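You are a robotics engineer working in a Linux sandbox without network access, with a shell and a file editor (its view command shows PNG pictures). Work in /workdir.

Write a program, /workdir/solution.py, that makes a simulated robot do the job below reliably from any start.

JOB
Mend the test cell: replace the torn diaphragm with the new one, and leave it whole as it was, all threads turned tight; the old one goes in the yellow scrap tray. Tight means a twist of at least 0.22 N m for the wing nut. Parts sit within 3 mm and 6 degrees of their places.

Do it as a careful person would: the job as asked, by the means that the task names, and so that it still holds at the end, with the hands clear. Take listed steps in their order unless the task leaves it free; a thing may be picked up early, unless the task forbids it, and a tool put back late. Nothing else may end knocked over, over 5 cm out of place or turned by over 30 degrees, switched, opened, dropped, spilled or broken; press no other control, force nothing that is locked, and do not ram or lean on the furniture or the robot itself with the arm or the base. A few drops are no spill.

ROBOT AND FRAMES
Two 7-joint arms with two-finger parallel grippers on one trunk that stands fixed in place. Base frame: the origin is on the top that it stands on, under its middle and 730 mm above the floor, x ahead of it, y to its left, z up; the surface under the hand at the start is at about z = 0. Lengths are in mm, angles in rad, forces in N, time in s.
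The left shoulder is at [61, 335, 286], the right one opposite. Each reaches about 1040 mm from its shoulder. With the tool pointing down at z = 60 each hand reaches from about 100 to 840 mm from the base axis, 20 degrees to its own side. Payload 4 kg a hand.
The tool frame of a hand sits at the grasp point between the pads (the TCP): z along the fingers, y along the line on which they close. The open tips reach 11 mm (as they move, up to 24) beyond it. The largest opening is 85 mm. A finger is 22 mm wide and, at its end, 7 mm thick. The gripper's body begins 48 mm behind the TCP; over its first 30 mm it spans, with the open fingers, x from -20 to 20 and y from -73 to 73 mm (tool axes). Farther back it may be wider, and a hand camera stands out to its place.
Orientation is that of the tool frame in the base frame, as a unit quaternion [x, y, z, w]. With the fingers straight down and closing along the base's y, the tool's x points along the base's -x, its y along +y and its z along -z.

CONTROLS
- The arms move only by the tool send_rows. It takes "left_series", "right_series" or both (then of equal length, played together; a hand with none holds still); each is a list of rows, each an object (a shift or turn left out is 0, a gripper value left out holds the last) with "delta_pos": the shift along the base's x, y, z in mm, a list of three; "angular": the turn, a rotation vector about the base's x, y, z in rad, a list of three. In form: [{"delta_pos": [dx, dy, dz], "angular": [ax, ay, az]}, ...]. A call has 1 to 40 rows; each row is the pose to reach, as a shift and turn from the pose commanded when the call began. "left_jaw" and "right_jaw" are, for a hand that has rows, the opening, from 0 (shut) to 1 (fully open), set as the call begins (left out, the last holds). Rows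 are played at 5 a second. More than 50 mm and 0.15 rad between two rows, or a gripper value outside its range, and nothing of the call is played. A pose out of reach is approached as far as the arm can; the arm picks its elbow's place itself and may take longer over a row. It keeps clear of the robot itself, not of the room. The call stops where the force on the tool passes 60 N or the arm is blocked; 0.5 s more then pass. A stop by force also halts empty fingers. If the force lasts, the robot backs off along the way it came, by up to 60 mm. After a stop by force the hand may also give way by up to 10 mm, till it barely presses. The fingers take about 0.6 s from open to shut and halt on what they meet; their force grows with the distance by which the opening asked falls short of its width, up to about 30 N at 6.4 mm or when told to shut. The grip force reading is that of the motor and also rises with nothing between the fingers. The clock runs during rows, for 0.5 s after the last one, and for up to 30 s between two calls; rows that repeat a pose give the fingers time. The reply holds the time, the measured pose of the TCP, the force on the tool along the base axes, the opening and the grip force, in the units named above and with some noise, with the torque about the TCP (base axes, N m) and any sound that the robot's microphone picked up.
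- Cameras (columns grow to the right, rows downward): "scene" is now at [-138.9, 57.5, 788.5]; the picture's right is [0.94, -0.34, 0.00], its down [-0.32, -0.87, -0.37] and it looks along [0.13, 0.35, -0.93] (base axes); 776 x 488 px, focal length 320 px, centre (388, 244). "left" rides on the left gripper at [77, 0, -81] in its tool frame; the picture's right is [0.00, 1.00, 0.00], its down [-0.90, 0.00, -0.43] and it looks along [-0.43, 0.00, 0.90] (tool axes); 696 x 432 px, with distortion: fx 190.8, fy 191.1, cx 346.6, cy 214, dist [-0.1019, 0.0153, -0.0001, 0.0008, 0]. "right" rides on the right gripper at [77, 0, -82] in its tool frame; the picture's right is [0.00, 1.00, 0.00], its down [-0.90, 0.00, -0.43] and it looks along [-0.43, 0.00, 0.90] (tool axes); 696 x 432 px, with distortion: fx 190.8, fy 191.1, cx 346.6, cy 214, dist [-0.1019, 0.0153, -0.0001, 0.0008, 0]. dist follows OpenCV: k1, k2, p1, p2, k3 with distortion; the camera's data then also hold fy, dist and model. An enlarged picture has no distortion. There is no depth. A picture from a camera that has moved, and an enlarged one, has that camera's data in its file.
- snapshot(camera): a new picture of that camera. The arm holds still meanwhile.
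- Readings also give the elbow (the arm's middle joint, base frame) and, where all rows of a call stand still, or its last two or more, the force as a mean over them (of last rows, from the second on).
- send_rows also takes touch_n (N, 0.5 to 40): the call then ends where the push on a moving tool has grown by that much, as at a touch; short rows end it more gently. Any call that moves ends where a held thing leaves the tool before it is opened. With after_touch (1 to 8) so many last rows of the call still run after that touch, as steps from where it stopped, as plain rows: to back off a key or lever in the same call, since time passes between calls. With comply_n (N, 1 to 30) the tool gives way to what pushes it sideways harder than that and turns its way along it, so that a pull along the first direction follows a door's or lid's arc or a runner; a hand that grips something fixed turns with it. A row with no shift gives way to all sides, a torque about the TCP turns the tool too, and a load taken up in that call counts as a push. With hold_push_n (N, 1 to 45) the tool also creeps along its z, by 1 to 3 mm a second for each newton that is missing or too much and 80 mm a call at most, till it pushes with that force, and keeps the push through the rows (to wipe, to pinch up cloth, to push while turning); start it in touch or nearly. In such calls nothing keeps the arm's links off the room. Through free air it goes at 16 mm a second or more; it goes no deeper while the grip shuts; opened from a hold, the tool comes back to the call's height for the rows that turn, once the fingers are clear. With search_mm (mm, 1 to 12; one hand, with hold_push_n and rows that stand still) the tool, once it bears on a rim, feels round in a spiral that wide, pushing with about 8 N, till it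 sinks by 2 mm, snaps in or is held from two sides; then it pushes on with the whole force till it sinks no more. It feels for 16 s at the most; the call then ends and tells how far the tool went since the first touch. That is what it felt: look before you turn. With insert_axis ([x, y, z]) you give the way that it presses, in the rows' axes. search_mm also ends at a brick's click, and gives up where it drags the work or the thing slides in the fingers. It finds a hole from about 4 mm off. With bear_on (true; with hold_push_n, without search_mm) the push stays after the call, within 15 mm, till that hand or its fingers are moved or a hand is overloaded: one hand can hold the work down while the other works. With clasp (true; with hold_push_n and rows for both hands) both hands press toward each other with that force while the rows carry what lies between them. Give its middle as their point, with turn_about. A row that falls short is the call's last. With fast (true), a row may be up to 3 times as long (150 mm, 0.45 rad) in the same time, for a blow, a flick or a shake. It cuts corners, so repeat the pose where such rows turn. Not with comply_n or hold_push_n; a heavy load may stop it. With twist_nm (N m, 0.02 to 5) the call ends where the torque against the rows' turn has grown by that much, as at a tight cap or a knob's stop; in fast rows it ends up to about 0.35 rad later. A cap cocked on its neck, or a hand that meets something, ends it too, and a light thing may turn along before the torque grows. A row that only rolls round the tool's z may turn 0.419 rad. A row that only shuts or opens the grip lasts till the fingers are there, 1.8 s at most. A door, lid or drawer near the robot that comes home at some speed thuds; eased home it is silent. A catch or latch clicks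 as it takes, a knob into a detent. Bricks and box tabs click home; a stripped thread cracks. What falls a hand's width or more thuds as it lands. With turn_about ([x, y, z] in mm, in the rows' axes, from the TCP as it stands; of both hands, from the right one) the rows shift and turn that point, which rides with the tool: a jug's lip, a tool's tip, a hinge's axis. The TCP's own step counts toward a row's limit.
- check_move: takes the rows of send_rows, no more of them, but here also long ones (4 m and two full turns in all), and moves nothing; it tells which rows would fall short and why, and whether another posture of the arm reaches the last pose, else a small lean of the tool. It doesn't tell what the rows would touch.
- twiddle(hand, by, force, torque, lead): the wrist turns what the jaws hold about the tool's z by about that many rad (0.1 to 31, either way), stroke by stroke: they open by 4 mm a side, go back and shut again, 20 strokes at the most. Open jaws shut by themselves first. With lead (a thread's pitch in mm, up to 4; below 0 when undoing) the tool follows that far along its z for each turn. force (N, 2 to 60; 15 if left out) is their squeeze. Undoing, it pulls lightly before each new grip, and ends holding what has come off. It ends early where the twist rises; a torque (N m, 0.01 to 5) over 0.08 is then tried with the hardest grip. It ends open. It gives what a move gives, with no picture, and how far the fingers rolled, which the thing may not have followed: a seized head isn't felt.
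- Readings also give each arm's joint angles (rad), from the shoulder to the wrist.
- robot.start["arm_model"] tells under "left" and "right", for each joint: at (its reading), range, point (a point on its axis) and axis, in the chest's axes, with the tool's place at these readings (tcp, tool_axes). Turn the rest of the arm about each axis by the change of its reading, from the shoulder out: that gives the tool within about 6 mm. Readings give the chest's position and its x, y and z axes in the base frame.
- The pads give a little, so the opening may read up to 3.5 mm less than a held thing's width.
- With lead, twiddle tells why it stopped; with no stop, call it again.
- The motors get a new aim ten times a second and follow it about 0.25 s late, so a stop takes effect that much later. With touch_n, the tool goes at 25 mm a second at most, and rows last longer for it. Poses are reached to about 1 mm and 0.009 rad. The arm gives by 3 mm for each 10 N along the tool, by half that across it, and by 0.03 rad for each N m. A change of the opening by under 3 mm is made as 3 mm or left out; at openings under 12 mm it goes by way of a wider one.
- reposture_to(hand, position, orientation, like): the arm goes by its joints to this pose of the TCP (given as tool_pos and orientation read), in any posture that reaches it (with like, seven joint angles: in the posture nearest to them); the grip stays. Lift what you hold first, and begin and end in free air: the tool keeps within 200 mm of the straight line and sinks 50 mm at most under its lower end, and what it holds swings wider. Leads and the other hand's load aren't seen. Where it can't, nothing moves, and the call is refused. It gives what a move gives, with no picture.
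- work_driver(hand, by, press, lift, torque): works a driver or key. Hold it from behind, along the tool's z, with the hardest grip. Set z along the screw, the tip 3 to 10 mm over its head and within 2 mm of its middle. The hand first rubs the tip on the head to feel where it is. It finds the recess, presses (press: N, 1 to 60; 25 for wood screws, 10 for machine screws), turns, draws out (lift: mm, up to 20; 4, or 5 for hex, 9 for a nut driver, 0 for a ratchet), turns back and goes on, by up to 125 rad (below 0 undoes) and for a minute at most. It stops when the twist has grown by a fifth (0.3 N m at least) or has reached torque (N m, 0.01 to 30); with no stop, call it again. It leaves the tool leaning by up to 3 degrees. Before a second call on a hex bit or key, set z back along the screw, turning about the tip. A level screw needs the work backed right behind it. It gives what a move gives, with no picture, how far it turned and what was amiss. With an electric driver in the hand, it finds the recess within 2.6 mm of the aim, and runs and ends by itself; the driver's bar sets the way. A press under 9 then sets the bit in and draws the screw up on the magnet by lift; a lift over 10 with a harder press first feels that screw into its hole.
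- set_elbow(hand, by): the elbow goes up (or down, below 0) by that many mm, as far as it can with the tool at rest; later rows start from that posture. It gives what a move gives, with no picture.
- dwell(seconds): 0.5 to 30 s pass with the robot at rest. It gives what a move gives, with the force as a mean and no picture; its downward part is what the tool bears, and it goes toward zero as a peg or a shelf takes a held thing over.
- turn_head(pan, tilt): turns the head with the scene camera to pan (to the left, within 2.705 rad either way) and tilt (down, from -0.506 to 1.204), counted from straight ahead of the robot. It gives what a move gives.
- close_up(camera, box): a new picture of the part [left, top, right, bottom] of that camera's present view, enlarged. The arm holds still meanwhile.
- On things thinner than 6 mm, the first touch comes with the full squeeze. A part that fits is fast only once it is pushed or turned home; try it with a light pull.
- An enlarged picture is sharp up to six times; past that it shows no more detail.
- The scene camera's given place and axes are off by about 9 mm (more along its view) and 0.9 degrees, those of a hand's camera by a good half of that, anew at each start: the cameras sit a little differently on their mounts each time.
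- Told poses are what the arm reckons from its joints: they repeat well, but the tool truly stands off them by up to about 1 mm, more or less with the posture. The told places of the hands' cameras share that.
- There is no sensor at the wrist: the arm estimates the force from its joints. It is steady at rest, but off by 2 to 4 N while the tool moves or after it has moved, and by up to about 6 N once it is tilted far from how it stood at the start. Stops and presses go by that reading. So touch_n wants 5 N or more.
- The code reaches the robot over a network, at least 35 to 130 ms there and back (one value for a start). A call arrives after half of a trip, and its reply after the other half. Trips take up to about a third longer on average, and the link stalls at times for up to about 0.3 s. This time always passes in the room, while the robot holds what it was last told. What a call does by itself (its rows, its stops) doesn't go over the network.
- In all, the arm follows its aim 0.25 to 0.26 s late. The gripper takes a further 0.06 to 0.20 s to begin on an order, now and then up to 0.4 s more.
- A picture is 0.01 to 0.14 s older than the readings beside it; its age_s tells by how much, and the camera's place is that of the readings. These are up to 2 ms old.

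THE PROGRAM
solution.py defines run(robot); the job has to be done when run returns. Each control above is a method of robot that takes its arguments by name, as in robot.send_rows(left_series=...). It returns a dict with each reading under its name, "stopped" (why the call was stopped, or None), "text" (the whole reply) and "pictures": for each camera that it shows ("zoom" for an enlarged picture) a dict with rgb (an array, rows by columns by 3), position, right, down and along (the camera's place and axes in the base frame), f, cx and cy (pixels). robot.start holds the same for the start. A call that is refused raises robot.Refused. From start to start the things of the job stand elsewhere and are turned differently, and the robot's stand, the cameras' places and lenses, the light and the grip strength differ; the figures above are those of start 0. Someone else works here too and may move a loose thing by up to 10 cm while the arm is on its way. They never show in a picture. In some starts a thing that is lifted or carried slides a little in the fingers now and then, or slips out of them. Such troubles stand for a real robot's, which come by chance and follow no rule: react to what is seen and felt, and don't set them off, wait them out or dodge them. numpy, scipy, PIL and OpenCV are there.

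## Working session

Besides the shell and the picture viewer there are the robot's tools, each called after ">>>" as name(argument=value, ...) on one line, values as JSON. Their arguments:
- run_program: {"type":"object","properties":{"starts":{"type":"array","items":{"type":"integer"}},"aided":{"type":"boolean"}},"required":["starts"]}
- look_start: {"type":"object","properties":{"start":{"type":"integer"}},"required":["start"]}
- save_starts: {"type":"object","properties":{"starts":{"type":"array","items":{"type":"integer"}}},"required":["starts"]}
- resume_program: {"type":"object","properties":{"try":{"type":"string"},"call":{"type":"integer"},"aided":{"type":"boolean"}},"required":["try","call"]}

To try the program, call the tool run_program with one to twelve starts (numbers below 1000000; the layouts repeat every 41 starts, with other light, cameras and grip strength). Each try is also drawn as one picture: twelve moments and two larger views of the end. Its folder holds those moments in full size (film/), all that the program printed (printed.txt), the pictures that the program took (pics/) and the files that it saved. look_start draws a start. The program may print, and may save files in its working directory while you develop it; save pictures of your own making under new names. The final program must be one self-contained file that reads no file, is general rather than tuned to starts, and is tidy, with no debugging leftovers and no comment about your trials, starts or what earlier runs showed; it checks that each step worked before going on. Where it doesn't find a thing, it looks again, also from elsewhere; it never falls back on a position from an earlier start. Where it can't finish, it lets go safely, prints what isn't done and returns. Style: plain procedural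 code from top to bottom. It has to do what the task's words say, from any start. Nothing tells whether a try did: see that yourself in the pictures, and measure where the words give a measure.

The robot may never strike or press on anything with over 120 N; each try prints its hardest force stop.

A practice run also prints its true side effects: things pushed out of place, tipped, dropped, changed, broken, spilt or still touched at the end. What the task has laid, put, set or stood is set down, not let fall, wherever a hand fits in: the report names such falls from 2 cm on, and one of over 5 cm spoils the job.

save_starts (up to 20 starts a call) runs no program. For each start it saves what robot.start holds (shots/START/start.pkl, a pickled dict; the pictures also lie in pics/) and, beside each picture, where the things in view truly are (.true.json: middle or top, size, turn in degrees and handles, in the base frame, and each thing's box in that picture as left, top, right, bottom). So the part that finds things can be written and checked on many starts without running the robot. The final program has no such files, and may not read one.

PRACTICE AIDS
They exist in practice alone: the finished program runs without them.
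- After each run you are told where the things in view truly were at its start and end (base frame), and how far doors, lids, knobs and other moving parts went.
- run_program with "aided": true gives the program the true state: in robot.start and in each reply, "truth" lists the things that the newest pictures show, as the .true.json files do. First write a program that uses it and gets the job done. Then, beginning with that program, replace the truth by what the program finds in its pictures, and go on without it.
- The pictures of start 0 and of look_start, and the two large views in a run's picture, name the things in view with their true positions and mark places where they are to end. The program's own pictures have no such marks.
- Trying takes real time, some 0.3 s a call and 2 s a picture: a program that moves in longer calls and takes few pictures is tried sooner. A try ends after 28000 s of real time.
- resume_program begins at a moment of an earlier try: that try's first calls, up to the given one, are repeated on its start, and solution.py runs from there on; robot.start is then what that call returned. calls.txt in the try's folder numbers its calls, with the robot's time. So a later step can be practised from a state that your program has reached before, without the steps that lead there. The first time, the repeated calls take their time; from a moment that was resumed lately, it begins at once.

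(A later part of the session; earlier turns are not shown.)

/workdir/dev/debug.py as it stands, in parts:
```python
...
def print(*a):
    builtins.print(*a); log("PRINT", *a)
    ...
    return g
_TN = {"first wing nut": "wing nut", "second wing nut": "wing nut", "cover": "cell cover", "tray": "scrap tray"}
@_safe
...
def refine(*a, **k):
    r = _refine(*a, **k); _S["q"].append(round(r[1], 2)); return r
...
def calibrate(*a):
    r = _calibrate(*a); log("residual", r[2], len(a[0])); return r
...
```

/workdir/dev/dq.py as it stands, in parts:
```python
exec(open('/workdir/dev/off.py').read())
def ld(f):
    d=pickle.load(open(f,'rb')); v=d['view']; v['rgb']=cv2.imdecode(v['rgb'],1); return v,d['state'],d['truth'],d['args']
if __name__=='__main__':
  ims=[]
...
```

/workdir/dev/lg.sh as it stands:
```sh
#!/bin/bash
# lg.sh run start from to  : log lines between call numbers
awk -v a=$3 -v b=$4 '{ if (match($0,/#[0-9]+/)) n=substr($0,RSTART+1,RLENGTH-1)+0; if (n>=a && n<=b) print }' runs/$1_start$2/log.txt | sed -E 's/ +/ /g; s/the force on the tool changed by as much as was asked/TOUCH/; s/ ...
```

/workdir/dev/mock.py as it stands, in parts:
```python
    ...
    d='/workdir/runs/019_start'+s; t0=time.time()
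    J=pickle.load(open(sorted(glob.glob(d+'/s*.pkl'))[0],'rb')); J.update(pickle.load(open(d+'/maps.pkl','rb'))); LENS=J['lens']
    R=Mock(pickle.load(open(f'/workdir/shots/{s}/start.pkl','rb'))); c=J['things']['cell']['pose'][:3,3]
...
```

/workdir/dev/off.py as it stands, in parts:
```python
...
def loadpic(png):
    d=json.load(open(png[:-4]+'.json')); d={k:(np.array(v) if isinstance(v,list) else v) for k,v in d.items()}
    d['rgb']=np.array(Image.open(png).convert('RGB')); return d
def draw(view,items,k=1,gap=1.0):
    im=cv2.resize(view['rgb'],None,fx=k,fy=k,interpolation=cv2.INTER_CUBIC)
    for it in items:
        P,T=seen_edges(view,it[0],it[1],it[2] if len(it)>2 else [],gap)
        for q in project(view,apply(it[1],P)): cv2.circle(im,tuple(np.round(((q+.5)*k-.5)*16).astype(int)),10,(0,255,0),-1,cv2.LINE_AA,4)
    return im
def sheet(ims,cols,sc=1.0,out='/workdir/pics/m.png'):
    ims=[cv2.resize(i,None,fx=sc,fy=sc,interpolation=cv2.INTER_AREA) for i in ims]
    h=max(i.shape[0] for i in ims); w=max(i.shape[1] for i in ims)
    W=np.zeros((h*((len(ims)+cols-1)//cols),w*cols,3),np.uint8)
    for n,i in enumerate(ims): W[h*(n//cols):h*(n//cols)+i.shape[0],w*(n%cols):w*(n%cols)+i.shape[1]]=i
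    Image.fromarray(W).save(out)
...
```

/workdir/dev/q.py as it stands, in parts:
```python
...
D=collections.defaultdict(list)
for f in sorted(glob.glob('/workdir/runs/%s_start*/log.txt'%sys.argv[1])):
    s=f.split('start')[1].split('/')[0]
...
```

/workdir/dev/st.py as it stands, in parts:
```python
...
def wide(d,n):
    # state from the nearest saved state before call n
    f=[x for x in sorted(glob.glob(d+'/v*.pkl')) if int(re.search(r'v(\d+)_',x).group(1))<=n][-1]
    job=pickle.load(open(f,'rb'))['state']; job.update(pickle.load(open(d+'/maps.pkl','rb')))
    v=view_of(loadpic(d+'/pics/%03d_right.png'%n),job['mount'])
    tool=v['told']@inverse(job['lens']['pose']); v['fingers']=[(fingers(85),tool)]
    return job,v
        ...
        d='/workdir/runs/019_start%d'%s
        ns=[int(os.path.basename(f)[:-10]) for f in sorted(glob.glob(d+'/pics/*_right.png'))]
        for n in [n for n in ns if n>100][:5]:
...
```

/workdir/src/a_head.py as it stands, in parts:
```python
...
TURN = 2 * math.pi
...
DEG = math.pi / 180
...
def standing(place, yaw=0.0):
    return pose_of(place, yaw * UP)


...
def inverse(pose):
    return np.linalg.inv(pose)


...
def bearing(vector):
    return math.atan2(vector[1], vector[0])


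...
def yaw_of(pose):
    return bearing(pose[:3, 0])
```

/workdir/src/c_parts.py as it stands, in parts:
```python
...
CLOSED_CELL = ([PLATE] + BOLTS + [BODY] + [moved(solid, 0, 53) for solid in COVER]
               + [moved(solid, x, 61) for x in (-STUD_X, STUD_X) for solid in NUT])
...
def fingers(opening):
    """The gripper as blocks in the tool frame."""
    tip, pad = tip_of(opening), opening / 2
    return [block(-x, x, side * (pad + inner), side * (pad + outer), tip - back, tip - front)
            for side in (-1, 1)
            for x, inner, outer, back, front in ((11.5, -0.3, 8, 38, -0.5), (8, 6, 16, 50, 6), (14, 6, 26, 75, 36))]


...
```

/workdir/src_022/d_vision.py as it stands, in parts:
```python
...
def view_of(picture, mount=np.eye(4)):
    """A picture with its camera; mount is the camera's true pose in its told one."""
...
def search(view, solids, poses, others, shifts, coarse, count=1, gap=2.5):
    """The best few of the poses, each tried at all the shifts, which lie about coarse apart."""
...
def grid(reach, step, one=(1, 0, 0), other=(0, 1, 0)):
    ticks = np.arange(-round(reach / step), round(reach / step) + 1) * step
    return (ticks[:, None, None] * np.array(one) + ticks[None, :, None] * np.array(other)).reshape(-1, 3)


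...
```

View /workdir/pics/m.png

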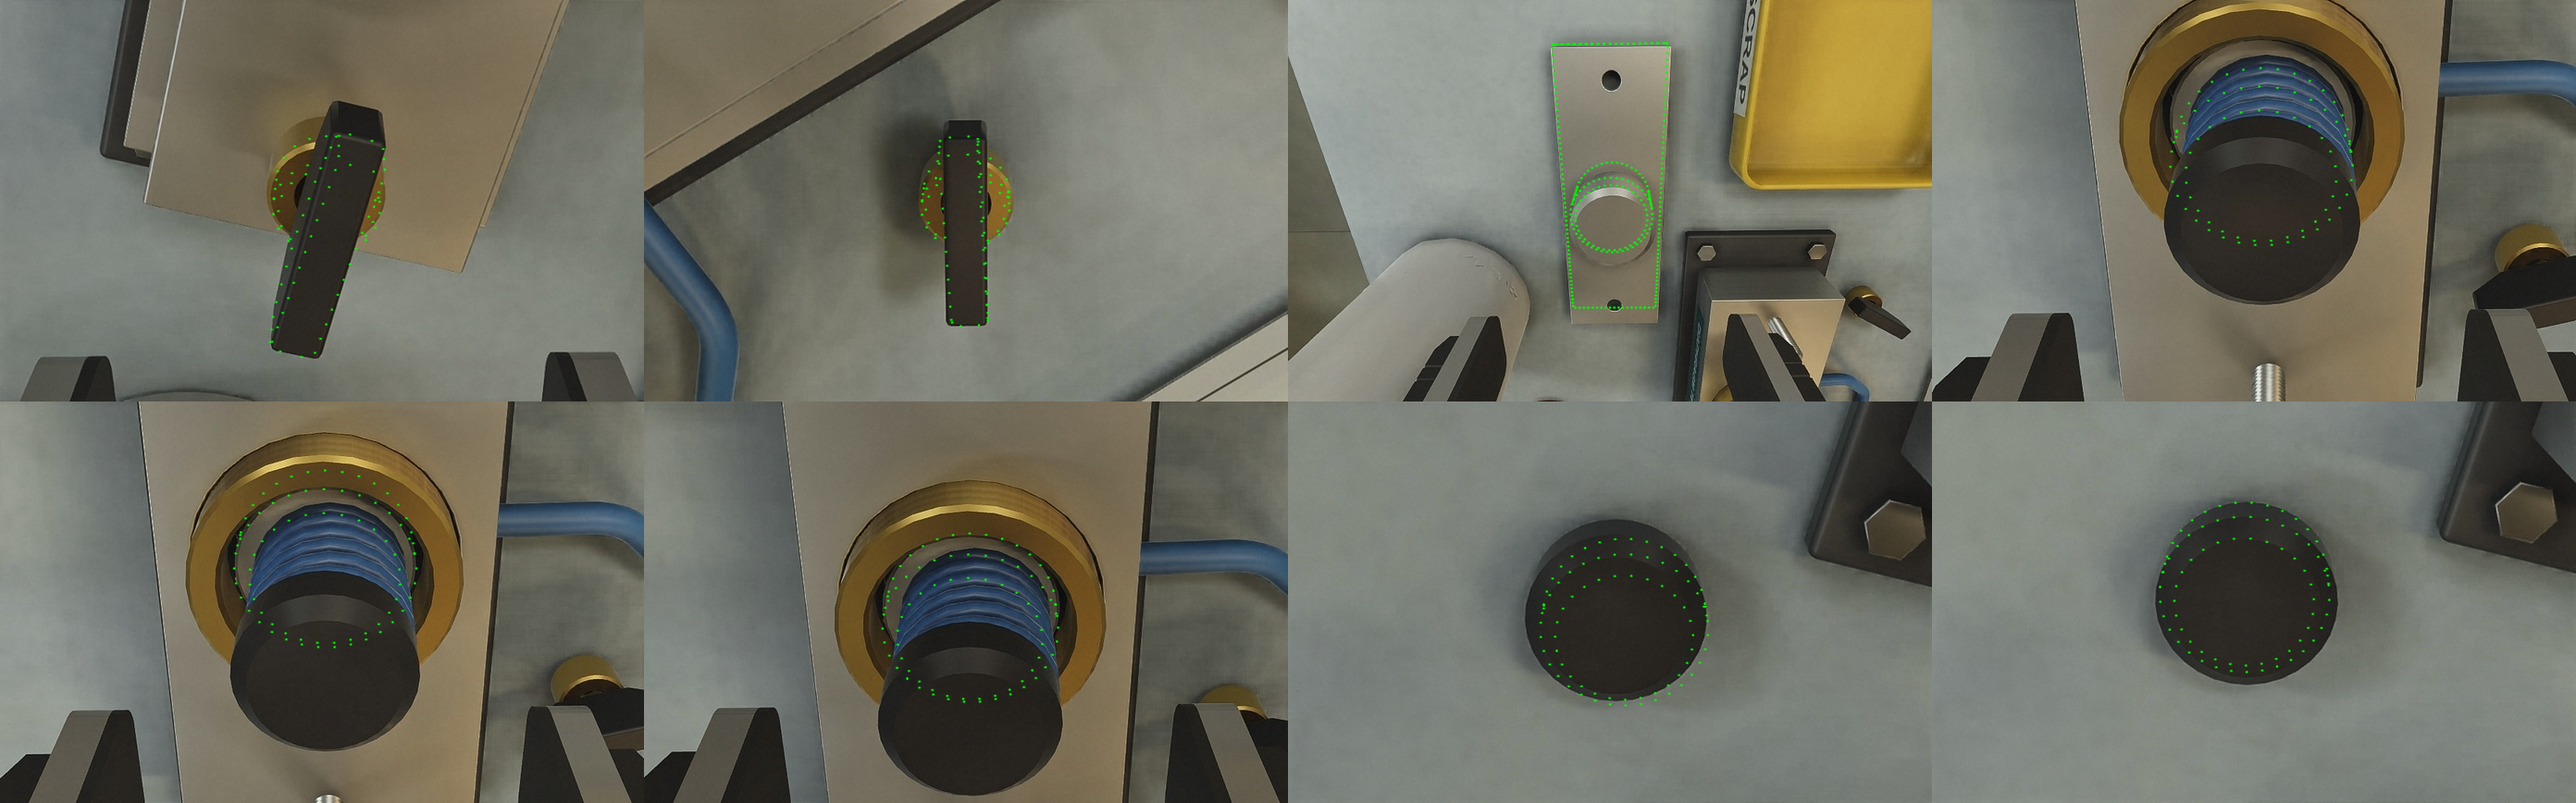

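```bash
cd /workdir && dev/lg.sh 024 20 0 60 260; grep -h "residual\|< survey" runs/02[34]_*/log.txt | cut -c1-260
```

```text
 > survey [] #0
 > cell_seen_from_above [] #0
 #1 send2 t11 [435.6 449.3 400.4] az179.9 F [0.9, -1.6, 1.1] Tz 0.09 o 85.2 e689 j3 1.11 j7 -2.56 
 #2 send11 t14 [306.4 766.2 400.2] az-137.3 F [-0.5, -1.2, -0.3] Tz 0.23 o 85.2 e628 j3 1.14 j7 -2.44 
 #4 send10 t17 [260.4 101.9 375.4] az109.0 F [0.1, -1.3, -2.1] Tz 0.0 o 85.2 e674 j3 0.14 j7 0.81 
 #5 send9 t19 [157.2 164.2 375.6] az45.0 F [-1.5, -0.1, -2.1] Tz 0.04 o 85.2 e660 j3 0.33 j7 -0.48 
 #6 send1 t20 [156. 165.4 349.4] az45.2 F [-0.2, 0.1, -1.3] Tz -0.02 o 85.2 e659 j3 0.35 j7 -0.47 
 #7 TRUTH wing nut [107.0, 107.0, 75.0] yaw -135.0 tilt 0
 #7 TRUTH hose plug [440.0, 669.0, 8.0] yaw 122.0 tilt 90
 #7 TRUTH hose plug [471.0, 638.0, 8.0] yaw -19.0 tilt 90
 < cell_seen_from_above [] #8 True q [0.63] checks 1 cpu 1.6
 > measure_cell [] #8
 #9 repo0 t25 [156.4 165. 349. ] az45.2 F [-0.1, -1.5, -0.8] Tz 0.07 o 85.2 e640 j3 -0.82 j7 -0.89 
 #11 send9 t28 [154.6 159.2 240.4] az105.4 F [-1.0, -0.4, -1.1] Tz -0.01 o 85.2 e606 j3 -1.04 j7 -0.03 
 #15 send9 t31 [196.8 201.2 239.8] az45.5 F [0.1, -0.8, -1.2] Tz 0.24 o 85.2 e601 j3 -0.75 j7 -0.85 
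 #19 send3 t32 [113.9 115.6 240.3] az45.5 F [-0.5, -0.2, -1.3] Tz 0.01 o 85.2 e654 j3 -0.83 j7 -1.02 
 #23 send3 t35 [141.4 144.1 149.5] az45.1 F [-0.7, -1.4, -1.6] Tz 0.06 o 85.2 e612 j3 -0.75 j7 -1.05 
 #27 send10 t38 [154.5 158.9 149.8] az-24.5 F [-1.0, 0.7, -0.7] Tz 0.09 o 85.2 e624 j3 -0.42 j7 -2.05 
 #31 send9 t42 [155. 158.5 150.2] az-89.4 F [-1.3, -1.2, -1.0] Tz 0.09 o 85.2 e634 j3 -0.03 j7 -2.95 
 #35 send2 t43 [155.5 158.5 240.4] az-89.8 F [-0.7, 0.8, -1.1] Tz 0.0 o 85.2 e656 j3 0.04 j7 -2.92 
 residual 0.37175725296238915 7
 < measure_cell [] #37 True checks 7 cpu 5.8
 < survey [] #37 False {'cell': (([154.77, 153.55, 0. ]), 44.9), 'tray': (([324.77, 280.55, 0. ]), 45.0), 'new diaphragm': (([ 2.77, 207.55, 0. ]), 90.0)}[ 4.48 -8.09 0.7 ] checks 8 cpu 19.4
 < plan_stroke ['first wing nut'] #38 1.05 checks 1 cpu 0.0
 < plan_stroke ['second wing nut'] #39 0.89 checks 1 cpu 0.0
 > allot_parking [] #39
 #41 CHK 17 [211.61 330.31 121. ] az45 lean0 right hand would fall short: row 8, 14, 15, 16, 17 (row 8: the arm would meet the other arm; short by 16.0 mm and 0.0 rad; no clear posture reaches the last pose from here; it does with the tool turned by [0.192, 0.
 #42 CHK 17 [197.45 316.19 121. ] az45 lean0 right hand would fall short: row 8, 14, 15, 16 (row 8: the arm would meet the other arm; short by 6.0 mm and 0.0 rad; another posture of the arm reaches the last pose)
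 < plan_taking ['cover'] #43 (([154.77, 153.55, 92. , 0.78, 0. ]), ([183.28, 309.07, 39. , 0.78, 0. ])) checks 4 cpu 0.1
 < plan_taking ['clamp ring'] #45 (([154.77, 153.55, 65. , 0.78, 0. ]), ([ 77.04, 189.02, 26. , -0.26, 0. ])) checks 2 cpu 0.0
 < plan_taking ['second wing nut'] #47 (([202.99, 201.63, 99. , 0.78, 0. ]), ([246.67, 139.27, 38. , 0.26, 0. ])) checks 2 cpu 0.0
 < plan_taking ['first wing nut'] #49 (([106.54, 105.46, 99. , 0.78, 0. ]), ([161.7 , 61.61, 38. , -0.53, 0. ])) checks 2 cpu 0.0
 < plan_taking ['piston'] #51 (([154.77, 153.55, 78.5 , 0.78, 0. ]), ([-57.36, 153.86, 39.5 , 1.31, 0. ])) checks 2 cpu 0.0
 < plan_taking ['spring'] #53 (([154.77, 153.55, 80.5 , 0.78, 0. ]), ([285.62, 178.1 , 35.5 , 1.05, 0. ])) checks 2 cpu 0.1
 < plan_taking ['spring cap'] #55 (([154.77, 153.55, 99.5 , 0.78, 0. ]), ([ 23.93, 136.06, 29.5 , 1.05, 0. ])) checks 2 cpu 0.1
 < allot_parking [] #55 False {'cover': (([183., 309.]), 0), 'clamp ring': (([ 77., 189.]), 0), 'second wing nut': (([247., 139.]), 0), 'first wing nut': (([162., 62.]), 0), 'piston': (([-57., 154.]), 0), 'spring': (([286., 178.]), 0), 'spring cap': (([ 24., 1
 > unscrew ['first wing nut'] #55
 > reach_nut ['first wing nut'] #55
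 #56 send11 t57 [130.1 130.4 188. ] az-11.4 F [0.1, -1.4, -0.6] Tz 0.08 o 48.3 e655 j3 -0.27 j7 -1.75 
 #57 send10 t60 [107.2 105.7 142.9] az60.0 F [-1.6, -0.9, -1.4] Tz -0.06 o 48.3 e641 j3 -0.59 j7 -0.78 
 < locate ['first wing nut'] #58 0.3 q [0.3, 0.3, 0.28] at [105.65 102.39 61. ] err [-1.35 -4.61 -0. ] yaw 41.3 true -135.0 tilt 0/0.0 cpu 0.7
 #59 send1 t62 [104.8 105.4 128.1] az59.7 F [-0.9, 0.7, -1.1] Tz 0.3 o 48.3 e637 j3 -0.58 j7 -0.80 
 #60 send2 t63 [107.6 106. 120.2] az60.3 F [-0.6, 0.4, -0.9] Tz 0.08 o 48.3 e632 j3 -0.57 j7 -0.79 {'touch_n': 12} 
   residual 0.3202896523547578 7
 < survey [] #38 False {'cell': (array([ 84.83, 154.99,   0.  ]), 45.0), 'tray': (array([251.33, 278.49,   0.  ]), 45.0), 'new diaphragm': (array([  5.83, 245.99,   0.  ]), 90.0)}[-2.08 -0.87  0.84] checks 8 cpu 24.2
   residual 0.3160590902097974 7
 < survey [] #38 False {'cell': (array([226.49, 225.98,   0.  ]), 45.1), 'tray': (array([392.99, 349.48,   0.  ]), 45.0), 'new diaphragm': (array([81.49, 84.98,  0.  ]), 90.0)}[-1.55 -0.06  2.01] checks 8 cpu 25.7
   residual 0.33750055803693174 7
 < survey [] #38 False {'cell': (array([155.73, 226.03,   0.  ]), 44.9), 'tray': (array([322.73, 350.03,   0.  ]), 45.0), 'new diaphragm': (array([260.73, 175.03,   0.  ]), 90.0)}[-3.17  2.37  9.54] checks 8 cpu 22.5
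   residual 0.3974799821546918 7
 < survey [] #38 False {'cell': (array([225.07, 226.66,   0.  ]), 44.7), 'tray': (array([392.57, 350.16,   0.  ]), 45.0), 'new diaphragm': (array([ 33.07, 136.66,   0.  ]), 90.0)}[-5.67  4.51  3.29] checks 8 cpu 23.0
   residual 0.3277392732536184 7
 < survey [] #38 False {'cell': (array([226.16, 226.42,   0.  ]), 45.1), 'tray': (array([393.16, 350.42,   0.  ]), 45.0), 'new diaphragm': (array([ 41.16, 131.42,   0.  ]), 90.0)}[-2.23  1.15  3.43] checks 8 cpu 25.2
   residual 0.3649548853630241 7
 < survey [] #38 False {'cell': (array([156.28, 155.4 ,   0.  ]), 45.0), 'tray': (array([322.78, 278.9 ,   0.  ]), 45.0), 'new diaphragm': (array([285.28, 144.4 ,   0.  ]), 90.0)}[-6.87  2.   -0.91] checks 8 cpu 27.2
   residual 0.32552388857171377 6
 < survey [] #35 False {'cell': (array([191.12, 261.88,   0.  ]), 44.8), 'tray': (array([359.12, 384.88,   0.  ]), 45.0), 'new diaphragm': (array([ 52.12, 166.88,   0.  ]), 90.0)}[ 3.68 -5.96  6.18] checks 8 cpu 23.8
   residual 0.3298605247167083 7
 < survey [] #38 False {'cell': (array([189.85, 262.18,   0.  ]), 45.1), 'tray': (array([356.85, 386.18,   0.  ]), 45.0), 'new diaphragm': (array([275.85, 228.18,   0.  ]), 135.0)}[-0.32  3.43  4.28] checks 8 cpu 23.1
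   residual 0.386771515850588 7
 < survey [] #38 False {'cell': (array([227.2 , 226.69,   0.  ]), 44.8), 'tray': (array([394.2 , 349.69,   0.  ]), 45.0), 'new diaphragm': (array([ 37.2 , 216.69,   0.  ]), 90.0)}[  1.7   -4.48 -12.9 ] checks 8 cpu 25.9
   residual 0.3305345217964805 7
 < survey [] #38 False {'cell': (array([155.8 , 155.99,   0.  ]), 44.9), 'tray': (array([322.3 , 279.49,   0.  ]), 45.0), 'new diaphragm': (array([  9.8 , 141.99,   0.  ]), 135.0)}[10.28  3.16  7.38] checks 8 cpu 25.9
   residual 0.4726815558826083 7
 < survey [] #38 False {'cell': (array([ 338.66, -481.73,    0.  ]), -44.9), 'tray': (array([ 214.62, -316.71,    0.  ]), 135.9), 'new diaphragm': (array([ 323.66, -608.73,    0.  ]), 90.0)}[-3.77  2.3   2.46] checks 8 cpu 23.3
   residual 0.3514412197930897 7
 < survey [] #37 False {'cell': (array([ 84.82, 154.95,   0.  ]), 45.0), 'tray': (array([251.32, 278.45,   0.  ]), 45.0), 'new diaphragm': (array([  5.82, 247.95,   0.  ]), 90.0)}[-1.85 -1.11  0.94] checks 8 cpu 21.2
   residual 0.31385308020550795 7
 < survey [] #37 False {'cell': (array([226.19, 226.43,   0.  ]), 45.0), 'tray': (array([393.19, 350.43,   0.  ]), 45.0), 'new diaphragm': (array([ 41.19, 131.43,   0.  ]), 90.0)}[-2.38  1.19  3.43] checks 8 cpu 24.8
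   residual 0.37777868510003915 7
 < survey [] #37 False {'cell': (array([155.64, 226.49,   0.  ]), 45.0), 'tray': (array([322.14, 349.99,   0.  ]), 45.0), 'new diaphragm': (array([286.64, 209.49,   0.  ]), 90.0)}[ 5.07  4.87 12.58] checks 8 cpu 21.8
   residual 0.3548007392858679 7
 < survey [] #37 False {'cell': (array([226.06, 226.61,   0.  ]), 44.9), 'tray': (array([323.56, 359.11,   0.  ]), 135.0), 'new diaphragm': (array([ 47.06, 163.61,   0.  ]), 90.0)}[8.51 2.53 2.63] checks 8 cpu 21.5
   residual 0.33712210795865827 7
 < survey [] #37 False {'cell': (array([226.16, 226.08,   0.  ]), 44.9), 'tray': (array([392.66, 349.58,   0.  ]), 45.0), 'new diaphragm': (array([79.16, 93.08,  0.  ]), 90.0)}[-0.71  4.66  2.39] checks 8 cpu 21.8
   residual 0.37175725296238915 7
 < survey [] #37 False {'cell': (array([154.77, 153.55,   0.  ]), 44.9), 'tray': (array([324.77, 280.55,   0.  ]), 45.0), 'new diaphragm': (array([  2.77, 207.55,   0.  ]), 90.0)}[ 4.48 -8.09  0.7 ] checks 8 cpu 19.4
   residual 0.3652708846866318 7
 < survey [] #37 False {'cell': (array([225.88, 227.11,   0.  ]), 45.1), 'tray': (array([392.88, 351.11,   0.  ]), 45.0), 'new diaphragm': (array([132.88,  72.11,   0.  ]), 90.0)}[-0.42 -0.58  0.86] checks 8 cpu 21.9
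   residual 0.3412544449110996 7
 < survey [] #37 False {'cell': (array([226.53, 226.82,   0.  ]), 44.9), 'tray': (array([393.53, 350.82,   0.  ]), 45.0), 'new diaphragm': (array([60.53, 88.82,  0.  ]), 90.0)}[0.69 1.57 2.99] checks 8 cpu 21.6
   residual 0.3536657700081878 7
 < survey [] #37 False {'cell': (array([225.35, 225.82,   0.  ]), 45.2), 'tray': (array([391.35, 349.82,   0.  ]), 45.0), 'new diaphragm': (array([98.35, 92.82,  0.  ]), 90.0)}[ 1.99 -2.76 -2.82] checks 8 cpu 22.0
   residual 0.3884540184207551 7
 < survey [] #37 False {'cell': (array([226.88, 226.55,   0.  ]), 44.8), 'tray': (array([394.38, 350.05,   0.  ]), 45.0), 'new diaphragm': (array([ 88.88, 118.55,   0.  ]), 135.0)}[-3.69 -0.05  6.34] checks 8 cpu 23.4
   residual 0.3529128957951309 7
 < survey [] #37 False {'cell': (array([156.28, 155.59,   0.  ]), 44.7), 'tray': (array([323.78, 278.09,   0.  ]), 45.0), 'new diaphragm': (array([285.28, 142.59,   0.  ]), 90.0)}[-6.57  2.1  -1.07] checks 8 cpu 26.6
   residual 0.3521795219375364 7
 < survey [] #37 False {'cell': (array([189.94, 262.18,   0.  ]), 45.0), 'tray': (array([356.94, 386.18,   0.  ]), 45.0), 'new diaphragm': (array([276.94, 227.18,   0.  ]), 0.0)}[-0.71  3.19  4.42] checks 8 cpu 23.9
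```

```bash
cd /workdir && ls runs/024_start20/pics | head -40 | tr '\n' ' '; cat runs/024_start20/pics/013_zoom.json 2>/dev/null | head -c 600; nproc; ls -d runs/*/ | wc -l
```

```text
000_left.json 000_left.png 000_right.json 000_right.png 000_scene.json 000_scene.png 009_right.json 009_right.png 010_zoom.json 010_zoom.png 015_right.json 015_right.png 016_zoom.json 016_zoom.png 020_right.json 020_right.png 021_zoom.json 021_zoom.png 024_right.json 024_right.png 025_zoom.json 025_zoom.png 028_right.json 028_right.png 029_zoom.json 029_zoom.png 033_right.json 033_right.png 034_zoom.json 034_zoom.png 037_right.json 037_right.png 038_zoom.json 038_zoom.png 041_right.json 041_right.png 042_zoom.json 042_zoom.png 066_zoom.json 066_zoom.png 2
101
```

```bash
cd /workdir && cat > dev/cal.py <<'E'
exec(open('/workdir/dev/off.py').read())
def calviews(d):
    import re
    fs=sorted(glob.glob(d+'/pics/*_right.png'))[1:]
    log=open(d+'/log.txt').read(); n=int(re.search(r'residual \S+ (\d+)',log).group(1))
    zs=[]
    for f in fs[:n+1]:
        k=int(os.path.basename(f)[:3]); zs.append(d+'/pics/%03d_zoom.png'%(k+1))
    out=[]
    for z in zs:
        v=view_of(loadpic(z)); w=view_of(loadpic(z.replace('%03d_zoom'%int(os.path.basename(z)[:3]),'%03d_right'%(int(os.path.basename(z)[:3])-1))))
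        lens=pickle.load(open(d+'/maps.pkl','rb'))['lens']['pose']
        v['fingers']=[(fingers(85),w['told']@inverse(lens))]
        out.append(v)
    return out
def truecell(s):
    t=[x for x in json.load(open(glob.glob('/workdir/shots/%s/pics/*scene.true.json'%s)[0])) if x['name']=='cell cover'] if 0 else None
def firstguess(v):
    tool=v['fingers'][0][1]; place=tool[:3,3]*(1,1,0); yaw=bearing(tool[:3,1])+TURN/4
    poses=[standing(place,yaw+turn) for turn in np.arange(-15,16,2.5)*DEG]
    pose=search(v,CLOSED_CELL,poses,[],grid(54,3),3,gap=6)[0]
    pose,q=refine(v,CLOSED_CELL,pose,[],[4,4,8,0.01,0.01,0.05],reaches=(3,2,1.5,1,1),gap=3)
    return standing(pose[:3,3]*(1,1,0),yaw_of(pose)),pose,q
if __name__=='__main__':
    V=calviews('/workdir/runs/%s'%sys.argv[1]); g,p,q=firstguess(V[0]); print(p[:3,3],q); V=V[1:]
    G=[search(v,CLOSED_CELL,[g],[],grid(21,1.5),1.5,gap=5)[0] for v in V]
    print([x[:2,3] for x in G])
    pose,m,res=calibrate(V,CLOSED_CELL,G); print(pose[:3,3],m[:3,3],Rotation.from_matrix(m[:3,:3]).as_rotvec()/DEG,res)
    for v in V:
        p,q=refine(v,CLOSED_CELL,pose,[],[0]*6,reaches=(.3,),gap=3); p2,q2=refine(v,CLOSED_CELL,pose,[],[5,5,15,.01,.01,.03],reaches=(3,3,2,2,1.5,1,.7,.5,.3),gap=3); print(round(q,2),round(q2,2),p2[:3,3]-pose[:3,3])
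    sheet([draw(v,[(CLOSED_CELL,pose)],1,2) for v in V],3,1)
E
python3 dev/cal.py 024_start17; python3 dev/cal.py 024_start20
```

```text
[157.99 235.89   9.52] 0.5405105663182511
[array([150.49, 232.89]), array([156.49, 234.39]), array([159.49, 237.39]), array([160.99, 237.39]), array([166.99, 231.39]), array([157.99, 216.39]), array([159.49, 217.89])]
[155.65 226.49   0.  ] [ 5.06  4.84 12.58] [ 0.37  0.04 -0.07] 0.3746034466648092
0.46 0.54 [-0.14 -0.21 -0.42]
0.48 0.5 [-0.35 -0.3   0.02]
0.59 0.58 [-0.19 -0.07  0.13]
0.56 0.58 [ 0.04 -0.17  0.29]
0.49 0.54 [-0.31  0.18  0.24]
0.53 0.55 [0.19 0.3  0.49]
0.56 0.55 [ 0.12  0.16 -0.07]
[155.27 158.6   14.25] 0.6331913976066046
[array([156.77, 155.6 ]), array([153.77, 154.1 ]), array([152.27, 154.1 ]), array([147.77, 149.6 ]), array([150.77, 154.1 ]), array([155.27, 154.1 ]), array([156.77, 154.1 ])]
[154.72 153.47   0.  ] [ 4.56 -8.16  0.38] [-1.42 -0.72  0.37] 0.3680050359827143
0.27 0.61 [ 0.15  2.1  12.83]
0.34 0.33 [-0.18 -0.14 -0.38]
0.32 0.37 [ 0.35 -0.28 -3.65]
0.17 0.28 [-0.74  0.04  3.79]
0.24 0.58 [ 3.47  1.47 12.73]
0.24 0.63 [ 1.1  -0.33 13.16]
0.31 0.56 [ 2.25  1.72 12.13]
```

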